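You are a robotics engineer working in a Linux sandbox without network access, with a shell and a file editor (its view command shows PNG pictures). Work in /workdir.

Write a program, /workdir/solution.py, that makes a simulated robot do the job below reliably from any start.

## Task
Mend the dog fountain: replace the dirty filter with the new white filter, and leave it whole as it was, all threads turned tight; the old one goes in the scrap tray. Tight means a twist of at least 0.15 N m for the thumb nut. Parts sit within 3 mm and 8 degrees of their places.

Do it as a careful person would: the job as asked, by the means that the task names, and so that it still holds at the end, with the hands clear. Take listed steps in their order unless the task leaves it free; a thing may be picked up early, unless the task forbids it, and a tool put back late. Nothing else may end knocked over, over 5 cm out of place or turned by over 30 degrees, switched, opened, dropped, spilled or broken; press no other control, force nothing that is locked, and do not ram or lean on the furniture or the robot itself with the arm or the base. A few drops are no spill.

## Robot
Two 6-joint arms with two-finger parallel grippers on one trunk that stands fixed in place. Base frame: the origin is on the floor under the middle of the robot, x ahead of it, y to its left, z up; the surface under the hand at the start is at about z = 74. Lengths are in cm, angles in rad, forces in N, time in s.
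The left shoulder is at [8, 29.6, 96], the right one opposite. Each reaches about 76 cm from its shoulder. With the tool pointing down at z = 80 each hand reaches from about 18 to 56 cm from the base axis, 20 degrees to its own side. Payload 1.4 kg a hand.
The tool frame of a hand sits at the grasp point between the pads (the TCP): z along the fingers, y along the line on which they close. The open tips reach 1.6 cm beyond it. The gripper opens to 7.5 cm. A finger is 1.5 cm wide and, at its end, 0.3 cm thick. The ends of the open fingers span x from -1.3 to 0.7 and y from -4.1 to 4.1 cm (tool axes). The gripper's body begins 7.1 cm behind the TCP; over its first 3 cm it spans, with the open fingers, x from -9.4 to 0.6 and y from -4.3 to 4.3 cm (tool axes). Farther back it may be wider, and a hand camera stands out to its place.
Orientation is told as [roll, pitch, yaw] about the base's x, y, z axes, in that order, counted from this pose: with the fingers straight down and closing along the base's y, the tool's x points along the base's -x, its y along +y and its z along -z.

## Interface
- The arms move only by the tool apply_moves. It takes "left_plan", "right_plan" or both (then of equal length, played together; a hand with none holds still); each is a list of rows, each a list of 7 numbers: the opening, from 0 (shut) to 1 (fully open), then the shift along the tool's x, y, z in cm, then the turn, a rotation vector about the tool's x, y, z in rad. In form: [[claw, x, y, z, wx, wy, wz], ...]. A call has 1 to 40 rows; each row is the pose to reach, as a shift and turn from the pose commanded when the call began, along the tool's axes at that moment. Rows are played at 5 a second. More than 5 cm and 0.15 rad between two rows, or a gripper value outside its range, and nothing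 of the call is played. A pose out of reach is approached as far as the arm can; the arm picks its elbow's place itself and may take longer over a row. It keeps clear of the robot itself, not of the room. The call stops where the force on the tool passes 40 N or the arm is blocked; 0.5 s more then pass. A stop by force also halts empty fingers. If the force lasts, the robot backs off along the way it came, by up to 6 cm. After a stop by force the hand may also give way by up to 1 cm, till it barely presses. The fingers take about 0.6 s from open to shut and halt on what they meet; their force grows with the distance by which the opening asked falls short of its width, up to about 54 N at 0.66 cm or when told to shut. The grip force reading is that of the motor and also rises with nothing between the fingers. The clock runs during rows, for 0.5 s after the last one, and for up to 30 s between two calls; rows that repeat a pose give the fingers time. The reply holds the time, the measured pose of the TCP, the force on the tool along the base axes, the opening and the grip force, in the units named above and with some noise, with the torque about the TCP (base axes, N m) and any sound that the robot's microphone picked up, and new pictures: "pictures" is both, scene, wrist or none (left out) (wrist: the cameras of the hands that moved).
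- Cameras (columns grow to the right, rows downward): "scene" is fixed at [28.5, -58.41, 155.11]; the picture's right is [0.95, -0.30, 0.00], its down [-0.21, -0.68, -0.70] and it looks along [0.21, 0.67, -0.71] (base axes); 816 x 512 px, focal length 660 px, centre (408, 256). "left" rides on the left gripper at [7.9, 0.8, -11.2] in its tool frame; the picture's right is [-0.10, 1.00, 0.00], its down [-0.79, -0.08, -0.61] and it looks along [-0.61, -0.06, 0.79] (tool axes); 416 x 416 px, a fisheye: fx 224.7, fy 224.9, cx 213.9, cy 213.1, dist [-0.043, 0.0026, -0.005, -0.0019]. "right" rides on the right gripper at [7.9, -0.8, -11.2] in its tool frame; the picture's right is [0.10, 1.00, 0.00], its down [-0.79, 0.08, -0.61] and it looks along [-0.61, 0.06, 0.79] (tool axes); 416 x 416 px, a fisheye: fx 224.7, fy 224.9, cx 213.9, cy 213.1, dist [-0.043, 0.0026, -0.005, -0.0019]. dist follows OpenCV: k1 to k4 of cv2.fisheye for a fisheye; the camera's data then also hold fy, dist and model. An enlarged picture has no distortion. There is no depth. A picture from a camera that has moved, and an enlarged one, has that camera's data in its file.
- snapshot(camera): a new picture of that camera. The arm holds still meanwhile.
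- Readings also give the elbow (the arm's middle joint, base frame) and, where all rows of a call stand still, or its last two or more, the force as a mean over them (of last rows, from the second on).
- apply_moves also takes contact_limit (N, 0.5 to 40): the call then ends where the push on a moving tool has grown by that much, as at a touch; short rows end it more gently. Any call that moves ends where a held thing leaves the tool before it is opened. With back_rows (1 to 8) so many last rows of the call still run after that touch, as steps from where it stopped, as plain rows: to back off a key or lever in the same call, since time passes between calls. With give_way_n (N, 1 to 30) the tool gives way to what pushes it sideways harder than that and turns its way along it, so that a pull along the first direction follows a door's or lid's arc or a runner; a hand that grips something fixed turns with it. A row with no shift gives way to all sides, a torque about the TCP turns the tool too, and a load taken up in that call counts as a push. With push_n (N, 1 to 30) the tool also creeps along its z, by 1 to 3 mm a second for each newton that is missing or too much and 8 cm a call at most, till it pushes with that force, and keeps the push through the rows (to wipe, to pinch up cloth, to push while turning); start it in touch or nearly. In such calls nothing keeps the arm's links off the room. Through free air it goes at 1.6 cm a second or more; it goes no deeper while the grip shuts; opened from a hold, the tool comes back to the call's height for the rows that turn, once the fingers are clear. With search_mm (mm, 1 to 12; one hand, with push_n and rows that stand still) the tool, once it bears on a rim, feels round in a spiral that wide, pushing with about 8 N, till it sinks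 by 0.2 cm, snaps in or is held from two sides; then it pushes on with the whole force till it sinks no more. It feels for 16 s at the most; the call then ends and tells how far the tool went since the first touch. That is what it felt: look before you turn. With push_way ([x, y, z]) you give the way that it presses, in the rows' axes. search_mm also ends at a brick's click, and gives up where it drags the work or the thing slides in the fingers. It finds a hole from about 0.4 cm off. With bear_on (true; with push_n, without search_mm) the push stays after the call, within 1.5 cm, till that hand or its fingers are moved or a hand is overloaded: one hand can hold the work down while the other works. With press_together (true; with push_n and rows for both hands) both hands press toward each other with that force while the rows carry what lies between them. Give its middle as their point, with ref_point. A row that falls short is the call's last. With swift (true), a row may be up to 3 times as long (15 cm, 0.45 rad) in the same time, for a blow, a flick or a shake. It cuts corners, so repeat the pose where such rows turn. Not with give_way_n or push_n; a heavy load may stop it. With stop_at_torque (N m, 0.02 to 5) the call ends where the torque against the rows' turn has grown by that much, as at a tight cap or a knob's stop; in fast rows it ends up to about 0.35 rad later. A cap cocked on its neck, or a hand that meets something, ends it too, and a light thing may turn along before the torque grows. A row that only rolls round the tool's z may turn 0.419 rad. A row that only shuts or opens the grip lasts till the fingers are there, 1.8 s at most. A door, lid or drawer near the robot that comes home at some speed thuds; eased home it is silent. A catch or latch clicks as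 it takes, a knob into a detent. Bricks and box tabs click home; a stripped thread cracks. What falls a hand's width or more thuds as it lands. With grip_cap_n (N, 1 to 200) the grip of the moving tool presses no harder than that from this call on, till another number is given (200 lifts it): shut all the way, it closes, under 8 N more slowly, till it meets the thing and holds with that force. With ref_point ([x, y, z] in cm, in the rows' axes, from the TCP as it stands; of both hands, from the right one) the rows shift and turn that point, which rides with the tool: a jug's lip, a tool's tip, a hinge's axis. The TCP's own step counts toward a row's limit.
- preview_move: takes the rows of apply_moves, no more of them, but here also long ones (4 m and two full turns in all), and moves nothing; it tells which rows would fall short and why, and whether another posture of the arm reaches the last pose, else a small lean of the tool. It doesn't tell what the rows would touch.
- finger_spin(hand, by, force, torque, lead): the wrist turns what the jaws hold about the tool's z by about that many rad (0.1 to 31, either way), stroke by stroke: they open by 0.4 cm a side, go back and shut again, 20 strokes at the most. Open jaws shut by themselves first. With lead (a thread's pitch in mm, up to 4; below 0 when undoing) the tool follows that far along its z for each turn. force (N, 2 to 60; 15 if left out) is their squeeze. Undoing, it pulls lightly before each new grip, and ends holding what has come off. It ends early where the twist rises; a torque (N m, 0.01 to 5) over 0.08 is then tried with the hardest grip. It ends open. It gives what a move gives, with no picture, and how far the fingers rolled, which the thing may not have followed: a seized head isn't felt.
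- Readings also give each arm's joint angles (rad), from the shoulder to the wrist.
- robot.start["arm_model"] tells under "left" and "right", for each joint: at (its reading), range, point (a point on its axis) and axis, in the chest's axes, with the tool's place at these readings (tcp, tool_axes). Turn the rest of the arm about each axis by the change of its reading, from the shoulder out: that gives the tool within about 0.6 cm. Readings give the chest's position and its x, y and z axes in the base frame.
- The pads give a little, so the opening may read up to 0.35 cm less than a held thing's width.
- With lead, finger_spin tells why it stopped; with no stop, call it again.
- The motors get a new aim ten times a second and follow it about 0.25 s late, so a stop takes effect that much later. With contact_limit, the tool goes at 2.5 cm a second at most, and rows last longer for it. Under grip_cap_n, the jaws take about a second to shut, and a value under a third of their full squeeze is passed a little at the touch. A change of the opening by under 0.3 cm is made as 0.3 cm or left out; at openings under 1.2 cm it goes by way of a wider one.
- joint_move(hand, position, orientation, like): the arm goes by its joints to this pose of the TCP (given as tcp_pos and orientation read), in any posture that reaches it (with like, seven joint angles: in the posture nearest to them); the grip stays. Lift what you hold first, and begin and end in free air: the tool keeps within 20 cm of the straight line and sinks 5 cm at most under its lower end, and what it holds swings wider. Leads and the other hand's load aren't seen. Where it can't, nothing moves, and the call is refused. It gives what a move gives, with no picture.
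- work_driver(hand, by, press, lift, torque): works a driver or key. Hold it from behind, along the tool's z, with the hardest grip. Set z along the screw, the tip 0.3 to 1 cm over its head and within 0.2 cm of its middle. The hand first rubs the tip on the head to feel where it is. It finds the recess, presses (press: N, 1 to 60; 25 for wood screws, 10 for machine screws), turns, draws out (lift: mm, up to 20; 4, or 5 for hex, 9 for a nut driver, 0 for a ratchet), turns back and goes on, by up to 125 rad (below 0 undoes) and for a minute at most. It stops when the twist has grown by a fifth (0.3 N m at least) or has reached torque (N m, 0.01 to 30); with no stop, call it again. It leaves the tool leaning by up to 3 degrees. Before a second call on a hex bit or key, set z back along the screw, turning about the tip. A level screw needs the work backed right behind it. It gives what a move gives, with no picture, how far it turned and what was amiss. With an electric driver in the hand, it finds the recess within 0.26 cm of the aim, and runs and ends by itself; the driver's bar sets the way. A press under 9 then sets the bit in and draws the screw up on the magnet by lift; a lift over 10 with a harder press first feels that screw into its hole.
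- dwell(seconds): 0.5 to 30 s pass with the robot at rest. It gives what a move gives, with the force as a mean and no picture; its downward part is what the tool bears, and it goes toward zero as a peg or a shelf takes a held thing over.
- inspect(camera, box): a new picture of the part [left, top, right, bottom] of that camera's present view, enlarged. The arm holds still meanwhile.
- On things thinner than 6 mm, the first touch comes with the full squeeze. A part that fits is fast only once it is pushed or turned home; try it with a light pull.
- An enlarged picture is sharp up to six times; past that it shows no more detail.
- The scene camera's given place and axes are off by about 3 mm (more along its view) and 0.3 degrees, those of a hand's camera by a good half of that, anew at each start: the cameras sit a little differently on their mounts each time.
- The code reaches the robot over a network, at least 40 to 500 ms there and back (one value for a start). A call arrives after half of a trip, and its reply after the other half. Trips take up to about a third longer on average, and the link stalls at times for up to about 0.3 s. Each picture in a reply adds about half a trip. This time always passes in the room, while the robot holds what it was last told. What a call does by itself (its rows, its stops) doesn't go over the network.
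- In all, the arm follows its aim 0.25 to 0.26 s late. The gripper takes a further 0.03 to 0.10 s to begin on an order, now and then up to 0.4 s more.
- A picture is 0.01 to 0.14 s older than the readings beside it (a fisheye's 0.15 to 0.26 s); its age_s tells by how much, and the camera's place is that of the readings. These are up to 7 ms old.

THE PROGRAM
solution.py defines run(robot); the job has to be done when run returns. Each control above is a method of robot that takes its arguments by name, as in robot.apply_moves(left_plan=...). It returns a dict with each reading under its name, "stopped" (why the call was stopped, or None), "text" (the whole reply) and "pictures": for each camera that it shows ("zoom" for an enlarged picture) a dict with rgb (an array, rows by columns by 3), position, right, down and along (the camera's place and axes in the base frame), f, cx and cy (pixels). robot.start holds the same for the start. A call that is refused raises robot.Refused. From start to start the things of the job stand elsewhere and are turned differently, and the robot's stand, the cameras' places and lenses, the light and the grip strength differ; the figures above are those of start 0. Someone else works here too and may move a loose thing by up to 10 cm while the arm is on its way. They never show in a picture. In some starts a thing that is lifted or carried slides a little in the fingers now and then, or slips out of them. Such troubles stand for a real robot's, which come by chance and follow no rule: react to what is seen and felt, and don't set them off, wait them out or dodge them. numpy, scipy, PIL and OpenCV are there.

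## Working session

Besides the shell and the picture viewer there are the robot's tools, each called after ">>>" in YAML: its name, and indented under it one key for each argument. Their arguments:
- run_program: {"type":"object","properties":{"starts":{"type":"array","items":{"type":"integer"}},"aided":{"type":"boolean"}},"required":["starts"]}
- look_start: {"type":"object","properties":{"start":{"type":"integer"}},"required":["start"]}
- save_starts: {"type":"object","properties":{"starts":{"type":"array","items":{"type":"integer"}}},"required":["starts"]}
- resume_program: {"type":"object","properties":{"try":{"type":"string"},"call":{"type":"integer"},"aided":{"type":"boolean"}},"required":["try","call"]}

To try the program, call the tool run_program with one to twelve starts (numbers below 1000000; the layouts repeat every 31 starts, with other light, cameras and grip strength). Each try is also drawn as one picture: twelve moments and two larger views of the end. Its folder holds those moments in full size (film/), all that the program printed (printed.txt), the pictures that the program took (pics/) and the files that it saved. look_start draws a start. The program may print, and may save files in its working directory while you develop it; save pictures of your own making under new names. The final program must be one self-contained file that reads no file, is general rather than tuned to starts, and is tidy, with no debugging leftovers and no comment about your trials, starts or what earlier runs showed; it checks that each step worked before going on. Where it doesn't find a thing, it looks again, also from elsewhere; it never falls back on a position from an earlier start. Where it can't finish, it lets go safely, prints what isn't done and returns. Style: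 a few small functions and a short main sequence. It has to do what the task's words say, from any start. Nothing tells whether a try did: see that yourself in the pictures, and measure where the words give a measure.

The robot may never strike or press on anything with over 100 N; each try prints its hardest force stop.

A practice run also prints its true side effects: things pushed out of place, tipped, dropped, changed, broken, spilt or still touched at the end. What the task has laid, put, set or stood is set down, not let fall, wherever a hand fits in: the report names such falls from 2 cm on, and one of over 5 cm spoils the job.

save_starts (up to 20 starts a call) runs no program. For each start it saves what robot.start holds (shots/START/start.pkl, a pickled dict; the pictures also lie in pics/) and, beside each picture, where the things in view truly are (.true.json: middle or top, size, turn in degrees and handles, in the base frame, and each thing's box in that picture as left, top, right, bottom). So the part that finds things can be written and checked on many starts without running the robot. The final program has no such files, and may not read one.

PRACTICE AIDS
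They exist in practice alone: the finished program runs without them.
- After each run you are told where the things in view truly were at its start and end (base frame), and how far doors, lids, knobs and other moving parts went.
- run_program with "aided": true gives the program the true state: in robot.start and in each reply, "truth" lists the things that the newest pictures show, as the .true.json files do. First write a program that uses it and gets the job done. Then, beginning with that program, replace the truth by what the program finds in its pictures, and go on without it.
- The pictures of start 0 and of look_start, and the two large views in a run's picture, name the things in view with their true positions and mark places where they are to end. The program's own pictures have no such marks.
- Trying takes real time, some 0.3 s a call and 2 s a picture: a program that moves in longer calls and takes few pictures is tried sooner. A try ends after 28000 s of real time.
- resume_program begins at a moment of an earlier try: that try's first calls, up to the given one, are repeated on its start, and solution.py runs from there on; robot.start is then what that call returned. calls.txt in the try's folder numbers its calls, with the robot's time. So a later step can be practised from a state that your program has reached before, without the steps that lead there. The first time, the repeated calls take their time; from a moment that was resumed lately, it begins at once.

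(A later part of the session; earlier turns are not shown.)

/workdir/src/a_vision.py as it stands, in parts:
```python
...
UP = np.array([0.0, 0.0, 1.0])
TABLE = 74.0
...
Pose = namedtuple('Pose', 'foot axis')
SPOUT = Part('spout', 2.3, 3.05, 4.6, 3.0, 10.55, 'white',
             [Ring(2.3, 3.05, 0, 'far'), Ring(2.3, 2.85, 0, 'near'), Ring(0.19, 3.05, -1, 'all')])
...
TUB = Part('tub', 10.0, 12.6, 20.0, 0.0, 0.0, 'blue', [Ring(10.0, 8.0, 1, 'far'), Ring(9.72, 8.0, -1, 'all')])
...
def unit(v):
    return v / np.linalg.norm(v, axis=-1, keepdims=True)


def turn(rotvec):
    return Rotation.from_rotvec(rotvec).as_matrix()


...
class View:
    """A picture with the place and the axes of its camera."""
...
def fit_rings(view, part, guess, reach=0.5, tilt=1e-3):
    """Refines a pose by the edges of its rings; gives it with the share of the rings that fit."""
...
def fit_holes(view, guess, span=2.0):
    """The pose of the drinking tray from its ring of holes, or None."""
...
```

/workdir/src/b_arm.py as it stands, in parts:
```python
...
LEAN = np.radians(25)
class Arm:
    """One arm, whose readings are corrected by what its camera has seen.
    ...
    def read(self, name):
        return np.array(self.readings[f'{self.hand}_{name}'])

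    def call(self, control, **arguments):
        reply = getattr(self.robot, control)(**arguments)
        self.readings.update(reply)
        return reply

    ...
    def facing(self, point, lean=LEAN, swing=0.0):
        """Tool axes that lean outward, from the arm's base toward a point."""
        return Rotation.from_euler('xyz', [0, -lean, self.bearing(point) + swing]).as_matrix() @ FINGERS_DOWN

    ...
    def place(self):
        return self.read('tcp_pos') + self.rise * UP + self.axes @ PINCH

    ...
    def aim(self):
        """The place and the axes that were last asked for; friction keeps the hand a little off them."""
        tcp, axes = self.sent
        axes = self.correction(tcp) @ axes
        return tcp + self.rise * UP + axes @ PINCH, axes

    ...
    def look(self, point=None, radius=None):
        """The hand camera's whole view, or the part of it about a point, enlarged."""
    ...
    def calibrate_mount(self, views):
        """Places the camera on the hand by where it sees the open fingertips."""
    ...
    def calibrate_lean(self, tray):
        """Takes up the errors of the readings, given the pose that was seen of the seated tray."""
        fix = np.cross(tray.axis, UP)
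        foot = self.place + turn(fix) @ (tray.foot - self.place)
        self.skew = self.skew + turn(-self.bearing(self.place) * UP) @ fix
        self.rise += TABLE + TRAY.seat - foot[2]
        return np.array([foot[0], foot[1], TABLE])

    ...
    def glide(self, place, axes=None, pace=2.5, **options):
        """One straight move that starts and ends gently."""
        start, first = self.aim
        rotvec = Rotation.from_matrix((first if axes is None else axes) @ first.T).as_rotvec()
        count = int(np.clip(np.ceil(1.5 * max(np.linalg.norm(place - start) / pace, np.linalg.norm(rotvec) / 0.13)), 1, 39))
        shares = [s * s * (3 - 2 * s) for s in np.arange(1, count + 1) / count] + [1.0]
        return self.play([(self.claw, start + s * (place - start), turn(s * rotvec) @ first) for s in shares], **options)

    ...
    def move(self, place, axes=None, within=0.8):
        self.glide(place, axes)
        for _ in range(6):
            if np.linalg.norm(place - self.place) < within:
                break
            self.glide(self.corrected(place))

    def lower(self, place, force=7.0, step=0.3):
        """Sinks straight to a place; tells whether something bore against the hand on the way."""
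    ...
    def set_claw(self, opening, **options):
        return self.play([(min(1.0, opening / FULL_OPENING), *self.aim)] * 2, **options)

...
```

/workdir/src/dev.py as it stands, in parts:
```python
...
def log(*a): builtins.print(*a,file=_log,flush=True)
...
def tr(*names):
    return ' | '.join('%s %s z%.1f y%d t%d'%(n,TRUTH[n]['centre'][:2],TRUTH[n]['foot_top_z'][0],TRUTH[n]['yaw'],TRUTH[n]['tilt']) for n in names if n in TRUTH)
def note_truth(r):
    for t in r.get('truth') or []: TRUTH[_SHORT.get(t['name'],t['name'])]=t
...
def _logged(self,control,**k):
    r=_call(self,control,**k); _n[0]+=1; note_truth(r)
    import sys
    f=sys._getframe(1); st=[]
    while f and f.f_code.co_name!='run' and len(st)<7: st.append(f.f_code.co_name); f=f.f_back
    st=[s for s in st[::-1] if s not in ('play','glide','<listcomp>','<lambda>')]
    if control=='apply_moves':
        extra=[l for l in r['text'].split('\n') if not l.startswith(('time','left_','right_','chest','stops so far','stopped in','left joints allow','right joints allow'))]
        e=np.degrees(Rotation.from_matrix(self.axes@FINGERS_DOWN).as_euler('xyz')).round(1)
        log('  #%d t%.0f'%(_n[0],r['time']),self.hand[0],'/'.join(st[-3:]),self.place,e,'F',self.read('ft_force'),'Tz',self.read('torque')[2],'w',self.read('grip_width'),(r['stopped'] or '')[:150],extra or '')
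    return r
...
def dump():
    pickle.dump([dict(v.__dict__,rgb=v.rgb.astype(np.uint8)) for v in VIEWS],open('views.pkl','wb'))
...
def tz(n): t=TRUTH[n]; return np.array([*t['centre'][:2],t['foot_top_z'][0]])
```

View /workdir/tmp/m.png

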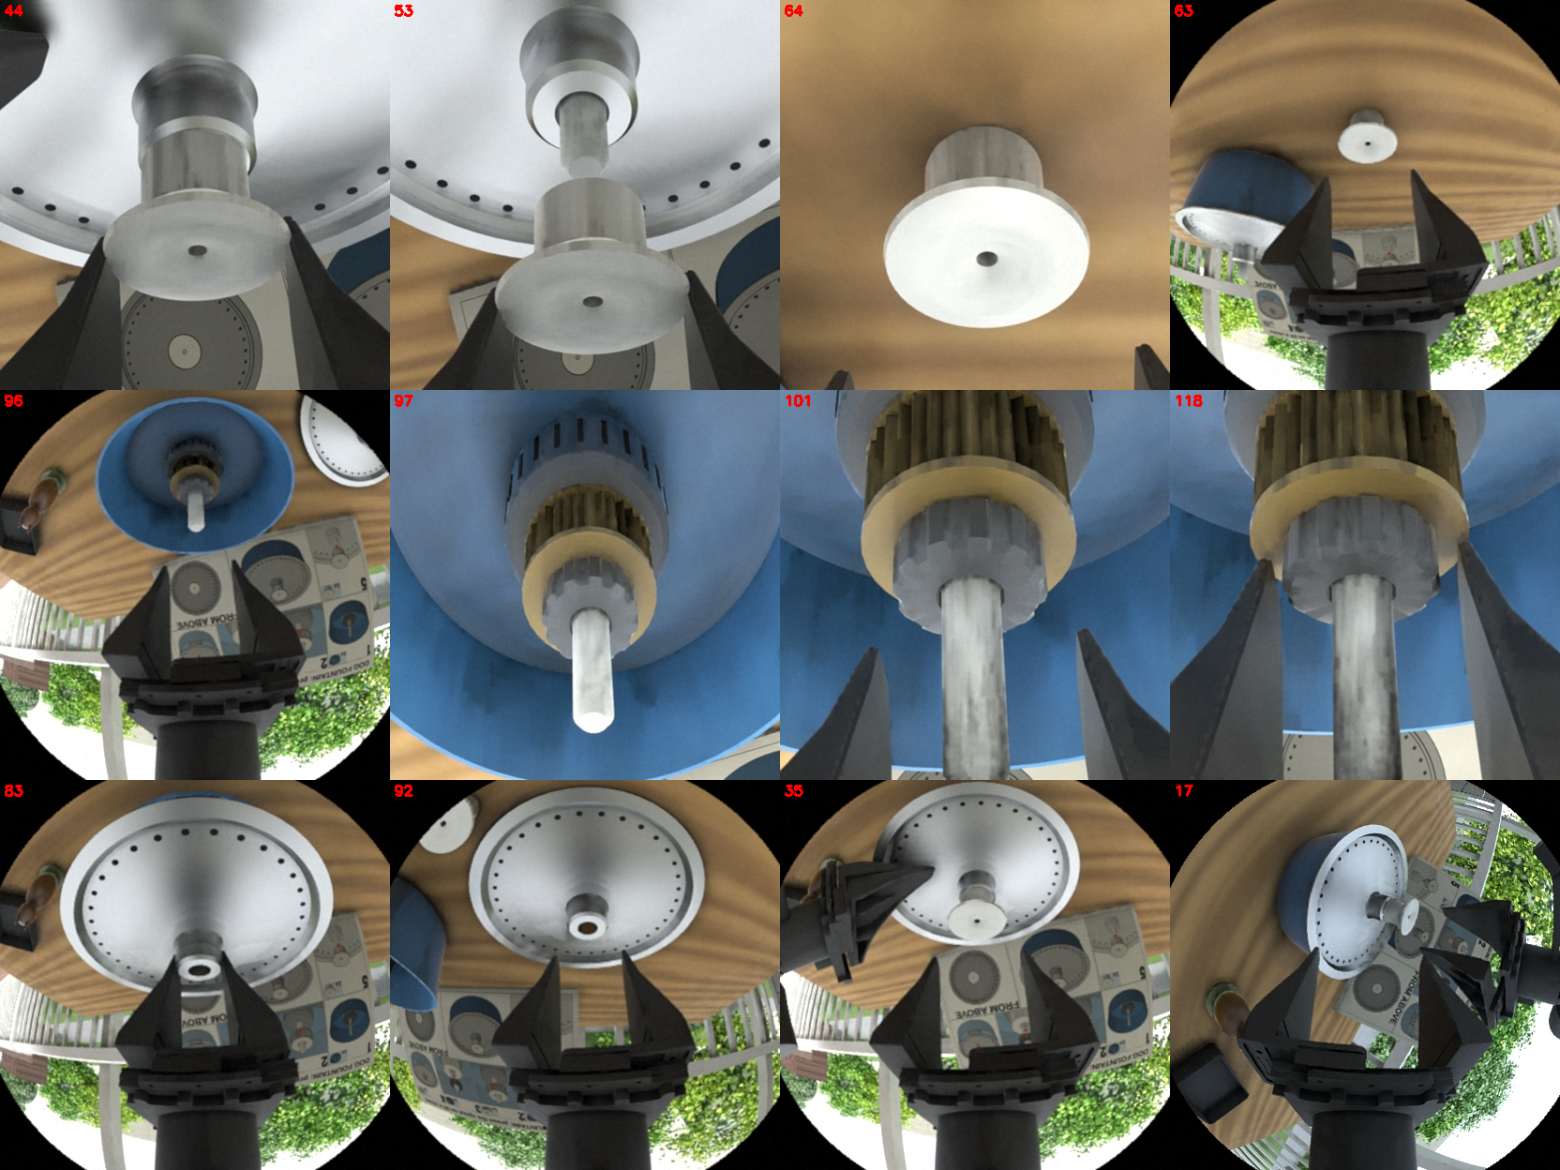

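```bash
cd /workdir && python3 - <<'EOF'
s=open('src/dev.py').read()
s=s.replace("if control=='apply_moves':","if control not in ('snapshot','inspect'):")
open('src/dev.py','w').write(s)
EOF
cat > src/t4.py <<'EOF'
def run(robot):
    try: go(robot)
    finally: dump()
def go(robot):
    note_truth(robot.start)
    rd=dict(robot.start); L=Arm(robot,'left',rd); R=Arm(robot,'right',rd)
    c=tz('tub'); views=[View(robot.start['pictures']['left'])]
    ax=L.facing(c); u=unit(np.r_[c[:2]-L.base,0])
    L.move(c-8*u+23*UP,ax,1); views.append(L.look())
    L.move(c+18.5*UP,ax,1); views.append(L.look()); m=L.mount
    log('mount',L.calibrate_mount(views),L.mount-m)
    for i in range(2):
        t=fit_holes(L.look(),Pose(c+7*UP,UP)); c=L.calibrate_lean(t); log('tray',t,c,np.degrees(L.skew),L.rise,tr('tub'))
        L.move(c+16.5*UP,ax,0.3)
    L.set_claw(6.2); L.move(c+14.5*UP,ax,0.2); L.lower(c+13.55*UP); L.set_claw(0); assert L.read('grip_width')>4
    c=np.r_[L.base,TABLE]+44*u; L.glide(c+(L.aim[0][2]-TABLE+0.15)*UP,pace=0.6); L.look(); log(tr('tub','spout'))
    L.set_claw(6.2); L.move(c+17*UP,ax)
    t=fit_holes(L.look(),Pose(c+7*UP,UP)); log(t,tr('tub')); c=np.r_[t.foot[:2],TABLE]
    vx=L.facing(c,0); L.move(c+16.5*UP,vx); t=fit_holes(L.look(),Pose(c+7*UP,UP)); log('VERT',t,np.degrees(t.axis[:2])); L.move(c+17*UP,ax)
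    v=np.array([-u[1],u[0],0]); park={'spout':c-13*u+13*v,'tray':c+24*v+4*u,'nut':c-10*u-14*v}
    views=[View(robot.start['pictures']['right'])]
    if R.place[2]<95: R.move(np.r_[R.place[:2],98],within=2)
    w=unit(np.r_[c[:2]-R.base,0]); rax=R.facing(c,np.radians(55))@turn([0,0,np.pi/2])
    R.move(c-17*w+18*UP,rax,1); views.append(R.look()); R.move(c-11*w+15*UP,rax,1); views.append(R.look()); m=R.mount
    log('mount',R.calibrate_mount(views),R.mount-m)
    t=fit_holes(R.look(),Pose(c+7*UP,UP)); log(t)
    cr=R.calibrate_lean(t); log('tray',t,cr,np.degrees(R.skew),R.rise)
    R.set_claw(0); R.move(cr-5.5*w+10.2*UP,rax,0.3)
    R.lower(cr-5.5*w+6*UP,10,0.5)
    t=fit_holes(L.look(),Pose(c+7*UP,UP)); log(t,tr('tub')); c=np.r_[t.foot[:2],TABLE]
    L.move(c+14.5*UP,ax,0.2); L.lower(c+(SPOUT.seat+SPOUT.grip_height)*UP)
    L.set_claw(0); assert L.read('grip_width')>4; L.look(c+12*UP,4.5); log(tr('tub','spout'))
    for i in range(10):
        r=L.glide(L.aim[0]+0.3*UP)
        if 'pop' in r['text']: break
    else: assert 0
    L.move(c+17.5*UP,ax)
    R.glide(R.place+5*UP-3*w); R.move(np.array([30,-15,98.]),R.facing(np.array([30,-15])),2)
    L.look(); L.look(L.place-3*UP,4.5); log(tr('tub','tray','spout'))
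    held={}
    def put(name,gh,width,lean=LEAN,f=7):
        foot=park[name]; a=L.facing(foot,lean); z=17.5 if lean else 15
        L.move(foot+z*UP,a); L.move(foot+(gh+1.2)*UP,a,0.3)
        L.lower(foot+(gh-1.5)*UP,f); held[name]=(L.place,a); L.set_claw(width+1.4); L.glide(L.place+4*UP); L.look(); L.look(foot+1.5*UP,4); L.move(foot+z*UP,a,1); log(tr(name),foot)
    def get(name,width,z=17.5):
        p,a=held[name]; L.set_claw(width+1.4); L.move(np.r_[p[:2],TABLE+z],a); L.move(p+1.5*UP,a,0.2); L.look(p-UP,4); L.lower(p+0.05*UP); L.set_claw(0); L.glide(L.aim[0]+2*UP); L.move(np.r_[p[:2],TABLE+z],a); L.look(L.place-UP,4);log(tr(name))
    put('spout',3,4.6)
    L.move(c+16*UP,ax); t=fit_holes(L.look(),Pose(c+7*UP,UP)); log(t,tr('tray'))
    L.set_claw(4.6); L.move(t.foot+5*UP,ax,0.2); L.lower(t.foot+3.15*UP); L.set_claw(0)
    L.glide(L.aim[0]+7.5*UP,pace=1)
    put('tray',3.15,3.2,f=4)
    def tub():
        v1=L.look(); p,q=fit_rings(v1,TUB,Pose(c,UP),tilt=0.05); log('tub',p,np.degrees(p.axis[:2]),round(q,2),tr('tub','nut','old')); return np.r_[p.foot[:2],TABLE]
    L.move(c+17*UP,ax); c=tub(); L.set_claw(4.4)
    L.move(c+15*UP,vx); c=tub(); L.look(c+8*UP,5)
    L.move(c+9.6*UP,vx,0.2); c=tub(); L.look(c+8*UP,5); L.lower(c+6*UP,7,0.2); z=L.place[2]+0.3; log('Z',z)
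    L.move(np.r_[c[:2],z],vx,0.1); c=tub(); L.look(c+8*UP,4)
    def spin(**k):
        r=L.call('finger_spin',hand='left',**k); L.sent=L.read('tcp_pos'),L.read_axes; L.claw=L.read('grip_width')[()]/7.5; L.look(L.place,4); log(tr('tub','nut','old')); return r
    for k in range(6):
        r=spin(by=-12.0,lead=-1.8,force=25,torque=0.6)
        if L.read('grip_width')<3.6: break
    L.claw=0; L.set_claw(0); L.move(np.r_[L.place[:2],L.place[2]+1],vx); c=tub(); L.glide(c+15*UP,pace=1); L.look(L.place-UP,4); tub()
    put('nut',1.0,3.5,0)
    L.move(c+17*UP,ax); L.set_claw(6.4); c=tub(); L.look(c+6*UP,5); L.move(c+8*UP,ax,0.2); L.look(c+6*UP,5); L.lower(c+5.8*UP); L.set_claw(0)
    L.glide(c+16.5*UP,pace=1); L.look(L.place-2*UP,4.5); tub()
    L.move(c+15.6*UP,ax,0.12); L.lower(c+13.8*UP); L.glide(c+7*UP,pace=1); L.lower(c+5*UP); L.set_claw(6.4); tub(); L.glide(c+17*UP)
    L.move(c+15*UP,L.facing(c,0))
    get('nut',3.5,15); L.move(c+15*UP,vx,0.3); c=tub(); L.look(L.place-UP,4); L.move(c+14.3*UP,vx,0.12); L.look(L.place-UP,4)
    assert not L.lower(c+12.4*UP,6,0.25); L.glide(c+10*UP,pace=1); L.lower(c+7*UP,6,0.2); c=tub()
    for k in range(5):
        r=spin(by=12.0,lead=1.8,force=20,torque=0.25)
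        if 'twist' in r['text']: break
    tub(); L.set_claw(5); L.move(c+15*UP,vx); L.move(c+17.5*UP,ax); c=tub()
    get('tray',3.2); L.move(c+17*UP,ax,0.2); t=fit_holes(L.look(),Pose(L.place-3.15*UP,UP)); log(t,L.place); g=c+L.place-t.foot; g[2]=TABLE
    L.move(g+16.6*UP,ax,0.12); assert not L.lower(g+14.5*UP,4); L.glide(g+11.5*UP,pace=1); L.lower(g+9*UP,5); L.set_claw(4.6); L.move(c+17*UP,ax)
    t=fit_holes(L.look(),Pose(c+7*UP,UP)); log(t,tr('tub','tray')); c=np.r_[t.foot[:2],TABLE]
    get('spout',4.6); L.move(c+17*UP,ax,0.2); L.look(L.place-3*UP,4.5); L.move(c+16.2*UP,ax,0.12); L.look(L.place-3*UP,4.5); L.lower(c+12*UP,30,0.25); L.look(); log(tr('tub','tray','spout'))
    L.set_claw(6.2); L.move(c+17*UP,ax); L.look(); log(tr('tub','tray','spout'))
EOF
cat src/a_vision.py src/b_arm.py src/dev.py src/t4.py > solution.py
```

```text
(no output)
```

>>> run_program:
  starts: [0]
  aided: true

```text
start 0: the program crashed; ended at 412 s after 303 calls; force stops 7, the hardest at 69 N; side effects: pf tray is still touched; picture: runs/017_start0/film.png
truly, at the start (base frame, cm): fountain tub middle [56.4, 17.9, 80.3], turned -123.0 degrees; white filter middle [33.4, -6.8, 75.5], turned 62.0 degrees; steel drinking tray middle [56.4, 17.9, 82.7], turned -123.0 degrees; fountain spout middle [56.4, 17.9, 86.1], turned -123.0 degrees; scrap top [48.8, -15.4, 74.4], turned -51.0 degrees; china owl middle [48.5, -1.0, 78.6], turned -79.0 degrees; scrap tray middle [48.8, -15.4, 75.5], turned -51.0 degrees; china duck middle [36.5, 56.9, 77.6], turned -86.0 degrees
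truly, at the end (base frame, cm): fountain tub middle [49.3, 11.3, 80.3], turned -170.0 degrees; white filter middle [33.4, -6.8, 75.5], turned 62.0 degrees; steel drinking tray middle [50.4, 19.4, 88.2], turned -128.0 degrees; thumb nut middle [49.3, 11.3, 81.3], turned -168.0 degrees; fountain spout middle [39.4, 35.5, 75.5], turned -100.0 degrees; dirty filter middle [49.4, 11.3, 79.1], turned -135.0 degrees; scrap top [48.8, -15.4, 74.4], turned -51.0 degrees; china owl middle [48.5, -1.0, 78.6], turned -79.0 degrees; scrap tray middle [48.8, -15.4, 75.5], turned -51.0 degrees; fountain leaflet middle [83.5, 22.3, 87.3], turned -86.0 degrees; china duck middle [36.5, 56.9, 77.6], turned -86.0 degrees
Traceback (most recent call last):
  File "solution.py", line 454, in run
    try: go(robot)
         ~~^^^^^^^
  File "solution.py", line 528, in go
    L.move(g+16.6*UP,ax,0.12); assert not L.lower(g+14.5*UP,4); L.glide(g+11.5*UP,pace=1); L.lower(g+9*UP,5); L.set_claw(4.6); L.move(c+17*UP,ax)
                                      ^^^^^^^^^^^^^^^^^^^^^^^^
AssertionError
```

```bash
cd /workdir && cat runs/017_start0/log.txt | sed -e 's/go\///' -e 's/array//g' | grep -v "lower \[" | cut -c1-420 | awk 'NR>12' | head -230
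```

```text
  #19 t20 l set_claw [56.92 18.01 87.32] [  0.1 -24.6 -13. ] F [ 3.4 -1.4  2.5] Tz 0.01 w 4.39  
  #20 t25 l go [49.61 19.59 87.32] [  0.2 -26.7 -13.4] F [ 8.8 -1.6 -3.3] Tz 0.0 w 4.38  
tub [49.1, 19.6] z74.0 y-123 t0 | spout [49.1, 19.6] z84.5 y-123 t0
  #22 t26 l set_claw [49.04 19.8  87.3 ] [  0.2 -25.4 -13.3] F [ 5.4 -1.3 -0.1] Tz 0.03 w 6.18  
  #23 t28 l move [48.96 19.84 90.67] [  0.2 -25.2 -13.3] F [ 0.2  0.1 -3.2] Tz 0.02 w 6.18  
Pose(foot=([49.61, 19.7 , 80.96]), axis=([ 0., -0.,  1.])) tub [49.1, 19.6] z74.0 y-123 t0
  #25 t30 l move [49.6  19.77 90.25] [  0.3  -3.  -13. ] F [ 7.9 -1.5  1.1] Tz 0.02 w 6.18  ['left hand out of reach, approached as far as the arm can: row 6 (row 6: joint 4 at its end (1 is at the shoulder); short by 0.3 cm and 0.052 rad)']
VERT Pose(foot=([47.77, 20.28, 80.27]), axis=([ 0.06, -0.03,  1.  ])) [ 3.34 -1.49]
  #27 t32 l move [48.79 19.97 90.43] [  0.1 -26.1 -13.2] F [ 1.1 -0.2 -2.3] Tz 0.04 w 6.18  
  #28 t33 l move [49.92 19.6  91.41] [  0.1 -28.3 -13.3] F [-5.   1.  -0.8] Tz 0.0 w 6.18  
  #29 t37 r move [38.15  6.79 91.88] [ 54.5   0.  -40.8] F [-1.5 -1.9  1. ] Tz 0.03 w 7.5  
  #31 t39 r move [42.06 11.28 88.85] [ 54.4   0.  -40.8] F [-3.7 -3.6  1.6] Tz 0.11 w 7.5  
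mount True [-0.26  0.05  0.13]
Pose(foot=([49.72, 19.88, 80.39]), axis=([ 0.02, -0.  ,  1.  ]))
tray Pose(foot=([49.72, 19.88, 80.39]), axis=([ 0.02, -0.  ,  1.  ])) [49.89 19.85 74.  ] [-0.97 -0.6   0.  ] 0.48612444810559907
  #34 t40 r set_claw [42.15 11.38 89.46] [ 55.1  -0.9 -40.9] F [-1.4 -2.8  1.1] Tz 0.07 w 0.0  
  #35 t42 r move [46.17 15.72 84.41] [ 55.1  -0.4 -41. ] F [-3.4 -4.4  1.9] Tz 0.06 w 0.0  
Pose(foot=([49.77, 19.8 , 80.83]), axis=([0.01, 0.  , 1.  ])) tub [49.2, 19.6] z74.0 y-123 t0
  #45 t52 l move [49.46 19.92 88.65] [  0.1 -27.3 -13.2] F [-0.1 -0.7  2.9] Tz 0.02 w 6.18  
  #46 t53 l move [49.51 19.93 88.44] [  0.1 -27.1 -13.2] F [-5.5  1.1 -0.2] Tz 0.02 w 6.18  
  #47 t54 l move [49.64 19.89 88.47] [  0.1 -27.3 -13.2] F [-6.7  1.5  0. ] Tz 0.05 w 6.18  
  #52 t60 l set_claw [49.8  19.74 87.58] [  0.1 -27.6 -13.3] F [ 3.4 -1.   4.6] Tz 0.0 w 4.38  
tub [49.2, 19.6] z74.0 y-123 t0 | spout [49.2, 19.6] z84.5 y-123 t0
  #54 t61 l go [49.83 19.74 87.61] [  0.1 -27.7 -13.3] F [-0.6 -0.4  0. ] Tz 0.0 w 4.38  
  #55 t62 l go [49.83 19.75 87.71] [  0.2 -27.7 -13.4] F [-3.7  0.8 -7. ] Tz -0.03 w 4.38  
  #56 t63 l go [49.87 19.73 88.  ] [  0.2 -27.7 -13.4] F [-0.6 -0.3 -2.5] Tz 0.0 w 4.38  ['heard: pop']
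  #57 t64 l move [49.61 19.9  91.14] [  0.2 -28.  -13.3] F [-0.1 -0.2 -2. ] Tz 0.02 w 4.38  
  #58 t66 r go [44.56 14.06 87.75] [ 55.4   0.3 -41.3] F [ 1.5  1.4 -2.6] Tz 0.02 w 0.0  
  #59 t71 r move [ 30.16 -14.72  98.02] [  0.5 -25.4  31.4] F [3.2 1.3 1.1] Tz 0.0 w 0.0  
tub [49.2, 19.6] z74.0 y-123 t0 | tray [49.2, 19.7] z81.0 y-123 t0 | spout [49.0, 19.7] z88.1 y-123 t0
  #62 t75 l put/move [39.5  35.48 90.63] [ -1.1 -26.8  10. ] F [4.7 0.7 0.7] Tz 0.06 w 4.38  
  #63 t76 l put/move [40.06 35.49 91.15] [ -1.1 -27.7   9.9] F [-1.5 -0.5 -1.2] Tz 0.06 w 4.38  
  #64 t78 l put/move [40.12 35.35 77.59] [ -1.1 -27.1   9.6] F [0.7 0.4 2.3] Tz -0.03 w 4.38  
  #65 t80 l put/move [40.18 35.4  77.68] [ -1.1 -27.3   9.6] F [ 2.3  1.3 -2. ] Tz 0.02 w 4.38  
  #66 t81 l put/move [40.29 35.42 77.99] [ -1.1 -27.8   9.6] F [ 3.6  1.4 -2.2] Tz 0.02 w 4.38  
  #67 t82 l put/move [40.16 35.37 78.11] [ -1.1 -27.7   9.6] F [ 4.3  1.8 -2.5] Tz -0.01 w 4.38  
  #73 t88 l put/set_claw [40.08 35.38 76.67] [ -1.1 -26.7   9.6] F [-3.2 -0.1  1.7] Tz -0.02 w 5.98  
  #74 t89 l put [40.41 35.41 79.8 ] [ -1.1 -27.5   9.6] F [ 0.4  1.1 -3.4] Tz -0.01 w 5.98  
  #77 t92 l put/move [39.83 35.45 90.66] [ -1.  -27.6   9.7] F [ 0.3 -0.6 -2.3] Tz 0.03 w 5.98  
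spout [39.4, 35.5] z74.0 y-100 t0 [40.01 35.37 74.  ]
  #78 t95 l move [49.66 19.71 90.09] [ -0.4 -28.1 -12.8] F [-5.1  2.4  0. ] Tz 0.0 w 5.98  
Pose(foot=([49.71, 19.68, 80.86]), axis=([ 0., -0.,  1.])) tray [49.2, 19.7] z81.0 y-123 t0
  #80 t96 l set_claw [49.64 19.74 90.08] [ -0.3 -28.1 -13.2] F [-4.4  0.8 -0.7] Tz 0.06 w 4.58  
  #81 t98 l move [49.41 19.6  85.97] [ -0.4 -27.5 -13.4] F [1.3 0.8 1.7] Tz -0.04 w 4.58  
  #82 t99 l move [49.57 19.64 85.84] [ -0.2 -27.3 -13.3] F [-5.2  1.4 -0.7] Tz -0.02 w 4.58  
  #91 t108 l set_claw [49.82 19.82 83.94] [  0.1 -27.6 -13.1] F [-6.1  0.3  1.8] Tz 0.04 w 3.04  
  #92 t111 l go [49.32 19.96 90.76] [ -0.1 -26.9 -13.2] F [ 0.   0.5 -4.2] Tz 0.03 w 3.04  
  #93 t115 l put/move [58.59 42.26 91.52] [ -0.7 -27.2  12.9] F [ 1.6  1.1 -0.8] Tz -0.02 w 3.04  
  #94 t118 l put/move [58.96 42.09 78.55] [ -0.9 -26.7  12.9] F [ 0.5  0.5 -0.1] Tz -0.03 w 3.04  
  #101 t125 l put/set_claw [59.42 42.24 76.78] [ -0.9 -27.2  13.1] F [-1.   0.6  0.9] Tz -0.01 w 4.63  
  #102 t126 l put [59.58 42.34 80.58] [ -0.9 -27.4  13.2] F [ 0.3  0.3 -1.5] Tz 0.0 w 4.63  
  #105 t129 l put/move [58.88 42.28 91.22] [ -1.1 -27.3  13.4] F [ 0.6 -0.6 -3. ] Tz 0.03 w 4.63  
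tray [58.7, 42.4] z74.0 y-100 t0 [59.1 42.1 74. ]
  #106 t133 l move [49.29 19.84 90.74] [ -0.2 -27.1 -13.8] F [ 6.5 -0.3 -0.7] Tz -0.05 w 4.63  
tub Pose(foot=([49.92, 19.55, 73.64]), axis=([-0.,  0.,  1.])) [-0.19  0.12] 0.71 tub [49.2, 19.6] z74.0 y-123 t0 | nut [49.2, 19.6] z80.6 y-123 t0 | old [49.2, 19.6] z77.6 y-123 t0
  #108 t134 l set_claw [49.33 19.89 90.74] [ -0.3 -27.1 -13.7] F [ 0.7  0.7 -1.5] Tz -0.02 w 4.33  
  #109 t136 l move [50.16 19.48 89.26] [ -0.3  -3.9 -13.4] F [-2.1  1.2  1.6] Tz -0.03 w 4.33  
tub Pose(foot=([50.17, 19.64, 73.51]), axis=([-0.08, -0.05,  1.  ])) [-4.48 -3.11] 0.15 tub [49.2, 19.6] z74.0 y-123 t0 | nut [49.2, 19.6] z80.6 y-123 t0 | old [49.2, 19.6] z77.6 y-123 t0
  #112 t138 l move [50.13 19.56 83.89] [ -0.3  -2.7 -13.3] F [-1.1  0.6  1.1] Tz -0.04 w 4.33  
  #113 t139 l move [50.17 19.58 83.71] [ -0.3  -2.7 -13.3] F [-1.3  1.3  1.3] Tz -0.04 w 4.33  
tub Pose(foot=([49.71, 19.87, 74.11]), axis=([-0.01, -0.01,  1.  ])) [-0.54 -0.63] 0.74 tub [49.2, 19.6] z74.0 y-123 t0 | nut [49.2, 19.6] z80.6 y-123 t0 | old [49.2, 19.6] z77.6 y-123 t0
Z 82.38421290080719
  #126 t151 l move [49.69 19.82 82.24] [ -0.2  -2.4 -13.1] F [ 4.1 -1.4  1.5] Tz -0.02 w 4.33  
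  #127 t152 l move [49.7  19.85 82.26] [ -0.2  -2.4 -13.1] F [ 8.3 -2.1  1.6] Tz -0.02 w 4.33  
  #128 t153 l move [49.71 19.86 82.28] [ -0.2  -2.4 -13.1] F [ 6.8 -1.  -0.2] Tz -0.01 w 4.33  
  #129 t154 l move [49.71 19.86 82.29] [ -0.2  -2.4 -13.1] F [ 5.1 -1.2 -0.8] Tz -0.02 w 4.33  
tub Pose(foot=([49.73, 19.92, 74.22]), axis=([-0.01, -0.01,  1.  ])) [-0.52 -0.63] 0.69 tub [49.2, 19.6] z74.0 y-123 t0 | nut [49.2, 19.6] z80.6 y-123 t0 | old [49.2, 19.6] z77.6 y-123 t0
  #132 t198 l spin [49.32 19.22 81.88] [ -1.1   1.9 109.3] F [ 5.5 -2.   2.3] Tz -0.01 w 3.23 the arm has no room for the strokes ['fingers rolled: -2.077', 'strokes: 5', 'stopped: the arm has no room for the strokes']
tub [48.8, 20.0] z74.0 y-123 t0 | nut [48.8, 20.0] z80.6 y-53 t0 | old [48.8, 20.0] z77.6 y-89 t0
  #134 t199 l set_claw [49.3  19.17 81.85] [ -1.1   2.2 109.1] F [ 0.8 -0.6  0.5] Tz 0.02 w 3.18  
  #135 t204 l move [49.11 18.99 82.65] [ -0.3   0.5 -12.1] F [-10.5   2.4  -4.1] Tz 0.05 w 3.18  
tub Pose(foot=([49.83, 19.63, 74.16]), axis=([-0.01, -0.08,  1.  ])) [-0.78 -4.62] 0.2 tub [50.2, 18.5] z73.9 y-179 t2 | nut [50.2, 18.5] z80.8 y-174 t2 | old [50.3, 18.5] z77.8 y-144 t2
  #137 t207 l go [49.52 19.27 86.71] [ -0.4   0.3 -12.5] F [ 3.  -0.5 -7.3] Tz 0.02 w 3.18  ['left hand out of reach, approached as far as the arm can: row 8 (row 8: joint 4 at its end (1 is at the shoulder); short by 0.8 cm and 0.0 rad)']
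tub Pose(foot=([49.48, 19.79, 74.04]), axis=([ 0.02, -0.02,  1.  ])) [ 0.9  -1.04] 0.09 tub [50.4, 18.7] z77.7 y-179 t2 | nut [50.4, 18.7] z84.6 y-175 t2 | old [50.5, 18.6] z81.6 y-145 t2
  #140 t210 l put/move [36.28  8.11 87.06] [ -0.5   0.3 -35.1] F [ 6.2 -4.8 -6.5] Tz -0.01 w 3.18  
  #141 t211 l put/move [36.6   8.07 87.7 ] [ -0.3  -0.1 -35. ] F [-0.3  1.  -7.6] Tz -0.01 w 3.18  
  #142 t212 l put/move [36.62  8.22 87.75] [ -0.3  -0.  -34.9] F [ 4.8 -3.8 -6.3] Tz 0.05 w 3.18  
  #143 t213 l put/move [36.57  8.31 87.77] [ -0.2  -0.  -34.8] F [ 5.8 -4.2 -5.9] Tz 0.03 w 3.18  
  #144 t214 l put/move [36.57  8.31 87.76] [ -0.2  -0.  -34.8] F [ 5.7 -4.4 -5.8] Tz 0.01 w 3.18  
  #145 t215 l put/move [36.56  8.44 87.75] [ -0.2   0.  -34.6] F [ 6.1 -5.4 -6.6] Tz 0.04 w 3.18  
  #146 t216 l put/move [36.58  8.46 87.74] [ -0.2   0.  -34.6] F [ 1.1 -1.9 -6.3] Tz 0.02 w 3.18  
  #147 t218 l put/move [36.    8.53 82.21] [  0.1   1.1 -34.7] F [-4.5  2.3  6.8] Tz -0.06 w 3.18 stopped in row 7 (left hand): the force on the tool passed its limit at 63 N (the readings are from after the stop); the commanded pose is now the mea 
  #148 t220 l put/move [35.95  8.57 82.24] [  0.2   1.1 -34.7] F [-0.9 -0.6 11.8] Tz -0.04 w 3.18 stopped in row 4 (left hand): the force on the tool passed its limit at 59 N (the readings are from after the stop); the commanded pose is now the mea 
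  #149 t222 l put/move [35.98  8.58 82.2 ] [  0.5   1.3 -34.9] F [-2.2  1.  13. ] Tz -0.08 w 3.18 stopped in row 4 (left hand): the force on the tool passed its limit at 60 N (the readings are from after the stop); the commanded pose is now the mea 
  #150 t223 l put/move [35.97  8.55 82.16] [  0.7   1.3 -35.1] F [-1.8 -0.2 14.5] Tz -0.06 w 3.18 stopped in row 4 (left hand): the force on the tool passed its limit at 63 N (the readings are from after the stop); the commanded pose is now the mea 
  #151 t225 l put/move [35.93  8.55 82.1 ] [  0.7   0.9 -35.3] F [-1.8  0.7 15.9] Tz -0.02 w 3.18 stopped in row 4 (left hand): the force on the tool passed its limit at 58 N (the readings are from after the stop); the commanded pose is now the mea 
  #152 t226 l put/move [35.91  8.64 82.02] [  0.7   1.7 -35.1] F [ 1.7 -1.5 10.1] Tz -0.04 w 3.18 stopped in row 4 (left hand): the force on the tool passed its limit at 69 N (the readings are from after the stop); the commanded pose is now the mea 
  #153 t227 l put/move [35.9   8.63 82.03] [  0.7   1.8 -35.1] F [ 4.9 -3.9 14.3] Tz -0.05 w 3.18 stopped in row 4 (left hand): the force on the tool passed its limit at 68 N (the readings are from after the stop); the commanded pose is now the mea 
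  #155 t230 l put/set_claw [36.16  8.92 82.2 ] [  1.2   2.3 -35.1] F [ 2.7  0.7 18.4] Tz 0.09 w 4.84  
  #156 t231 l put [35.94  9.2  85.4 ] [  1.    2.9 -35.1] F [-0.3 -0.1 -2.4] Tz -0.01 w 4.88  
  #159 t233 l put/move [36.47  8.65 88.16] [  0.3   1.3 -35. ] F [ 0.3  1.  -2.3] Tz 0.01 w 4.88  
nut [36.8, 7.1] z80.6 y163 t0 [36.62  8.42 74.  ]
  #160 t236 l move [49.5  19.9  90.19] [  0.6 -23.3 -13.7] F [ 5.7 -0.9 -0.1] Tz 0.03 w 4.88  
  #161 t237 l move [49.94 19.7  90.64] [  0.6 -24.1 -13.8] F [-0.6  0.3 -1.6] Tz -0.02 w 4.88  
  #162 t238 l set_claw [49.93 19.65 90.65] [  0.7 -24.2 -13.8] F [ 4.  -0.3 -0.4] Tz 0.02 w 6.38  
tub Pose(foot=([49.41, 19.96, 74.37]), axis=([0.04, 0.04, 1.  ])) [2.48 2.01] 0.14 tub [36.8, 7.1] z74.0 y158 t0 | nut [36.8, 7.1] z80.6 y163 t0 | old [36.8, 7.1] z77.6 y-167 t0
  #165 t240 l move [48.89 20.22 81.63] [  0.7 -23.9 -13.4] F [-0.6 -0.2  1.7] Tz 0.05 w 6.38  
  #166 t241 l move [49.35 20.07 81.69] [  0.7 -24.3 -13.4] F [-5.2  1.4  0.7] Tz 0.07 w 6.38  
  #167 t242 l move [49.42 20.09 81.77] [  0.7 -24.5 -13.5] F [-4.6  0.6 -0.2] Tz 0.02 w 6.38  
  #168 t243 l move [49.52 19.96 81.89] [  0.7 -24.6 -13.6] F [-4.3  1.1 -1.2] Tz 0.0 w 6.38  
  #178 t253 l set_claw [49.4  19.95 79.7 ] [  0.7 -23.8 -13.7] F [-3.3  2.   0.4] Tz 0.01 w 0.0  
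  #179 t257 l go [49.32 20.05 89.68] [  0.7 -23.9 -13.7] F [ 2.9  0.1 -2.1] Tz 0.02 w 0.0  
tub Pose(foot=([49.  , 20.22, 74.04]), axis=([0.06, 0.04, 1.  ])) [3.5  2.45] 0.13 tub [36.8, 7.1] z74.0 y158 t0 | nut [36.8, 7.1] z80.6 y163 t0 | old [36.8, 7.1] z77.6 y-167 t0
  #182 t258 l move [48.93 20.12 89.04] [  0.7 -23.4 -13.6] F [ 3.8 -0.8  0.8] Tz -0.01 w 0.0  
  #183 t260 l move [49.4  20.09 89.4 ] [  0.7 -24.1 -13.6] F [-5.4  2.  -0.9] Tz 0.02 w 0.0  
  #184 t260 l move [49.46 19.95 89.48] [  0.7 -24.3 -13.7] F [-5.6  1.4 -0.5] Tz 0.02 w 0.0  
  #185 t262 l move [49.49 19.96 89.53] [  0.7 -24.3 -13.7] F [-4.9  1.3 -1.5] Tz 0.02 w 0.0  
  #192 t271 l go [48.94 20.19 80.58] [  0.7 -23.7 -13.4] F [ 0.5 -0.9  2.1] Tz 0.06 w 0.0  
  #199 t278 l set_claw [49.42 20.06 78.83] [  0.5 -23.7 -13.5] F [ 1.8 -1.  -0.3] Tz 0.01 w 6.4  
tub Pose(foot=([49.98, 19.8 , 74.26]), axis=([-0.04,  0.  ,  1.  ])) [-2.29  0.06] 0.14 tub [36.8, 7.1] z74.0 y158 t0 | nut [36.8, 7.1] z80.6 y163 t0 | old [36.8, 7.1] z77.6 y-167 t0
  #201 t281 l go [49.36 20.12 90.13] [  0.5 -24.2 -13.4] F [ 0.4  1.1 -2.5] Tz -0.01 w 6.4  
  #202 t283 l move [49.35 20.06 88.5 ] [  0.5  -0.7 -13.2] F [1.9 0.2 1.1] Tz -0.03 w 6.4  
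  #203 t284 l get/set_claw [49.19 20.13 88.47] [  0.5  -0.2 -13.2] F [-4.6  0.7  0.2] Tz -0.02 w 4.9  
  #204 t287 l get/move [35.5   8.89 88.14] [  0.1   0.9 -35.4] F [ 5.  -3.2  0.5] Tz -0.02 w 4.9  
  #205 t288 l get/move [35.84  8.6  88.6 ] [  0.1   0.2 -35.3] F [-0.9  1.5 -0.7] Tz -0.02 w 4.9  
  #206 t290 l get/move [35.45  8.89 83.25] [  0.1   0.6 -35.3] F [ 0.5 -0.3  2.2] Tz 0.01 w 4.9  
  #207 t291 l get/move [35.87  8.63 83.3 ] [  0.1   0.1 -35.2] F [-5.5  3.2  0.3] Tz 0.02 w 4.9  
  #208 t292 l get/move [35.96  8.58 83.48] [  0.1  -0.  -35.2] F [-5.   2.8  0.6] Tz 0.01 w 4.9  
  #209 t293 l get/move [35.92  8.59 83.5 ] [  0.1   0.1 -35.2] F [-4.3  2.9  0.2] Tz 0.01 w 4.9  
  #216 t299 l get/set_claw [35.    9.26 82.53] [  0.1   3.2 -35.1] F [ 3.3 -2.4  7.2] Tz 0.06 w 1.03  
  #217 t301 l get [35.89  8.67 83.39] [  0.1   0.7 -35.2] F [ 0.6 -0.4 -8.9] Tz 0.01 w 1.03  
  #218 t302 l get/move [35.45  8.81 87.67] [  0.1   0.9 -35.4] F [ 0.7  0.3 -8.2] Tz -0.01 w 1.03  
  #219 t303 l get/move [35.84  8.58 88.53] [  0.1   0.5 -35.4] F [-3.5  2.7 -7. ] Tz -0.07 w 1.03  
nut [38.2, 6.0] z86.6 y164 t3
  #221 t306 l move [49.24 20.05 88.34] [  0.5  -0.3 -13.4] F [-2.1 -0.4 -3.4] Tz 0.01 w 1.03  
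  #222 t307 l move [49.   20.08 88.29] [  0.5   0.4 -13.4] F [-8.7  2.2 -6.6] Tz -0.01 w 1.03  
  #223 t308 l move [49.   20.08 88.29] [  0.5   0.4 -13.4] F [-9.1  1.4 -6.6] Tz -0.03 w 1.03  ['left hand out of reach, approached as far as the arm can: row 1 (row 1: joint 4 at its end (1 is at the shoulder); short by 0.5 cm and 0.0 rad)']
  #224 t309 l move [49.01 20.05 88.28] [  0.4   0.3 -13.4] F [-2.9  0.5 -5.8] Tz -0.05 w 1.03  
  #225 t310 l move [49.17 20.   88.37] [  0.5   0.  -13.4] F [-9.7  2.2 -6.9] Tz -0.04 w 1.03  
  #226 t311 l move [49.18 20.   88.37] [  0.5   0.  -13.4] F [-9.8  1.3 -6.2] Tz -0.03 w 1.03  
  #227 t312 l move [49.18 20.   88.37] [  0.5   0.  -13.4] F [-7.8  1.9 -6.9] Tz -0.02 w 1.03  
tub Pose(foot=([49.35, 19.9 , 73.84]), axis=([ 0.01, -0.02,  1.  ])) [ 0.53 -1.42] 0.2 tub [52.1, 19.0] z79.2 y-178 t4 | nut [52.0, 19.0] z86.4 y-174 t4 | old [52.2, 18.9] z83.4 y-143 t4
  #230 t314 l move [48.2  20.27 86.52] [  0.5   1.3 -13.4] F [-1.4 -0.1 -8.5] Tz 0.03 w 1.03  
  #231 t314 l move [49.33 19.98 87.82] [  0.5  -0.5 -13.4] F [-1.2  0.4 -3.9] Tz 0.02 w 1.03  
  #232 t316 l move [49.25 19.96 87.81] [  0.5  -0.3 -13.4] F [-1.3  0.4 -4.7] Tz 0.02 w 1.03  
  #233 t317 l move [49.28 19.89 87.71] [  0.4  -0.2 -13.4] F [-10.8   2.5  -6.9] Tz -0.01 w 1.03  
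  #234 t318 l move [49.29 19.89 87.71] [  0.4  -0.2 -13.4] F [-10.6   3.2  -6.8] Tz -0.01 w 1.03  
  #235 t319 l move [49.32 19.91 87.72] [  0.4  -0.2 -13.4] F [-10.7   2.8  -7.2] Tz 0.0 w 1.03  
  #236 t320 l move [49.32 19.91 87.72] [  0.4  -0.2 -13.4] F [-10.    2.6  -7.5] Tz 0.01 w 1.03  
  #244 t328 l go [48.27 20.31 82.7 ] [  0.5   1.  -13.3] F [-7.1  0.9 -5.1] Tz 0.03 w 1.03  
tub Pose(foot=([49.73, 19.66, 74.22]), axis=([-0.05,  0.09,  0.99])) [-2.67  5.09] 0.2 tub [51.7, 19.0] z73.9 y-178 t1 | nut [51.7, 19.0] z80.7 y-174 t1 | old [51.8, 19.0] z77.7 y-143 t1
  #252 t355 l spin [48.83 20.21 82.34] [  1.3   0.4 -18.6] F [ 2.5 -0.7  0.8] Tz -0.01 w 3.85 the twist at the wrist rose to the torque asked for ['fingers rolled: 0.0', 'strokes: 2', 'stopped: the twist at the wrist rose to the torque asked for']
tub [51.8, 18.9] z74.0 y-178 t0 | nut [51.8, 18.9] z80.6 y-176 t0 | old [51.8, 18.9] z77.6 y-143 t0
tub Pose(foot=([49.53, 19.91, 74.5 ]), axis=([ 0.02, -0.01,  1.  ])) [ 0.88 -0.29] 0.19 tub [51.8, 18.9] z74.0 y-178 t0 | nut [51.8, 18.9] z80.6 y-176 t0 | old [51.8, 18.9] z77.6 y-143 t0
  #255 t356 l set_claw [48.74 20.11 82.3 ] [  1.4   0.5 -18.5] F [ 3.1 -0.4  1.4] Tz -0.01 w 4.96  
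  #256 t358 l move [49.8  19.61 87.49] [  0.4  -0.5 -14.6] F [ 7.6 -2.6 -0.1] Tz -0.05 w 4.96  ['left hand out of reach, approached as far as the arm can: row 4 (row 4: joint 4 at its end (1 is at the shoulder); short by 0.5 cm and 0.0 rad)']
  #257 t359 l move [49.39 19.75 88.02] [  0.3  -0.2 -14.3] F [ 7.6 -2.1  0.6] Tz -0.04 w 4.96  
  #258 t360 l move [49.4  19.76 88.08] [  0.2  -0.2 -14.3] F [-2.2 -0.3 -1.8] Tz -0.03 w 4.96  
  #259 t361 l move [49.4  19.76 88.09] [  0.2  -0.2 -14.3] F [-1.8 -0.5 -1.1] Tz -0.04 w 4.96  ['left hand out of reach, approached as far as the arm can: row 1 (row 1: joint 4 at its end (1 is at the shoulder); short by 0.4 cm and 0.0 rad)']
  #260 t362 l move [49.21 19.73 88.02] [  0.3   0.1 -14.3] F [ 3.7  0.  -1. ] Tz -0.04 w 4.96  
  #261 t363 l move [49.5  19.71 88.19] [  0.3  -0.4 -14.2] F [-3.7  0.9 -1.5] Tz -0.05 w 4.96  
  #262 t364 l move [49.5 19.7 88.2] [  0.3  -0.4 -14.2] F [-3.3  1.5 -2.1] Tz -0.04 w 4.96  
  #263 t366 l move [48.44 19.95 89.67] [  0.4 -24.  -14.2] F [ 1.3 -0.4 -2.6] Tz 0.01 w 4.96  
  #264 t367 l move [49.83 19.65 90.95] [  0.5 -26.  -14.3] F [-6.7  1.7 -1.1] Tz 0.01 w 4.96  
tub Pose(foot=([51.36, 19.45, 73.76]), axis=([-0.16,  0.03,  0.99])) [-9.44  1.6 ] 0.45 tub [51.8, 18.9] z74.0 y-178 t0 | nut [51.8, 18.9] z80.6 y-176 t0 | old [51.8, 18.9] z77.6 y-143 t0
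  #266 t368 l get/set_claw [49.82 19.67 90.96] [  0.3 -25.9 -14.2] F [-6.4 -0.1 -0.8] Tz -0.01 w 4.56  
  #267 t372 l get/move [59.09 42.39 90.38] [  0.1 -25.8  12. ] F [-9.8 -1.8 -1.7] Tz -0.04 w 4.56  
  #268 t373 l get/move [59.24 42.42 91.04] [  0.1 -25.9  12.1] F [-6.6 -1.2 -0.9] Tz 0.02 w 4.56  
  #269 t375 l get/move [58.96 42.3  77.57] [ -0.1 -25.   12.1] F [-0.8 -0.1  4. ] Tz -0.03 w 4.56  
  #270 t376 l get/move [59.47 42.42 78.04] [ -0.1 -25.8  12.1] F [-8.5 -2.5  0.4] Tz -0.03 w 4.56  
  #271 t377 l get/move [59.49 42.34 78.1 ] [ -0.1 -25.7  12.1] F [-7.7 -1.1  0.4] Tz -0.01 w 4.56  
  #272 t378 l get/move [59.4  42.31 78.1 ] [ -0.1 -25.6  12.1] F [2.8 0.1 0.5] Tz -0.02 w 4.56  
  #273 t380 l get/move [59.41 42.33 78.08] [ -0.1 -25.6  12.2] F [-5.9 -1.4 -0.5] Tz -0.06 w 4.56  
  #274 t380 l get/move [59.42 42.33 78.08] [ -0.1 -25.6  12.2] F [-5.2 -1.  -0.6] Tz 0.0 w 4.56  
  #275 t382 l get/move [59.42 42.33 78.09] [ -0.1 -25.6  12.2] F [-5.3 -2.2 -0.4] Tz 0.0 w 4.56  
  #281 t387 l get/set_claw [59.22 42.35 77.04] [ -0.1 -24.8  12.2] F [-5.6 -1.6  3. ] Tz 0.01 w 3.06  
  #282 t388 l get [59.15 42.3  78.37] [ -0.1 -24.7  12.2] F [ 3.4  1.2 -4.4] Tz 0.01 w 3.06  
  #283 t390 l get/move [58.76 42.31 89.49] [ -0.1 -24.5  12.4] F [ 1.5  0.4 -4.7] Tz 0.02 w 3.06  
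  #284 t391 l get/move [59.46 42.42 91.04] [ -0.1 -25.7  12.3] F [ 3.9  0.6 -0.4] Tz 0.0 w 3.06  
tray [58.7, 42.6] z87.6 y-101 t1
  #286 t395 l move [51.21 20.82 89.69] [  3.2 -25.8 -14.5] F [1.7 6.  0.5] Tz -0.1 w 3.04  
  #287 t396 l move [50.72 19.04 90.18] [  1.  -25.4 -14.5] F [-0.9  0.6 -2.4] Tz -0.05 w 3.04  
  #288 t397 l move [50.89 19.12 90.34] [  0.5 -25.4 -14.1] F [-6.6  0.7 -3. ] Tz -0.01 w 3.04  
  #289 t398 l move [51.18 19.28 90.31] [  0.4 -25.4 -13.8] F [-7.3  1.  -3.3] Tz 0.0 w 3.04  
  #290 t399 l move [51.19 19.36 90.32] [  0.4 -25.3 -13.8] F [-5.2  0.3 -2.7] Tz 0.04 w 3.04  
  #291 t400 l move [51.21 19.39 90.25] [  0.4 -25.3 -13.7] F [-7.3  0.8 -3.3] Tz 0.05 w 3.04  
  #292 t401 l move [51.22 19.44 90.27] [  0.3 -25.3 -13.6] F [-2.   0.6 -1.4] Tz 0.01 w 3.04  
Pose(foot=([51.32, 19.41, 87.21]), axis=([-0.01, -0.01,  1.  ])) [51.22 19.44 90.27]
  #294 t403 l move [50.6  19.39 89.42] [ -0.6 -25.7 -13.3] F [3.7 0.7 5.5] Tz -0.04 w 3.04  
  #295 t404 l move [50.73 19.5  89.82] [ -0.5 -25.4 -13.5] F [-6.8  1.4 -2.1] Tz 0.02 w 3.04  
  #296 t405 l move [50.97 19.46 89.9 ] [ -0.4 -25.4 -13.5] F [-7.3  1.4 -3.1] Tz 0.04 w 3.04  
  #297 t406 l move [51.11 19.48 89.92] [ -0.4 -25.4 -13.5] F [-6.4  1.5 -2.3] Tz 0.02 w 3.04  
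  #298 t407 l move [51.12 19.49 89.92] [ -0.4 -25.4 -13.6] F [-6.6  1.3 -3.1] Tz 0.02 w 3.04  
  #299 t408 l move [51.13 19.48 89.92] [ -0.4 -25.4 -13.6] F [-5.   1.8 -2.7] Tz 0.05 w 3.04  
  #300 t409 l move [51.13 19.48 89.92] [ -0.4 -25.4 -13.6] F [-5.1  1.7 -3.4] Tz 0.04 w 3.04  
```

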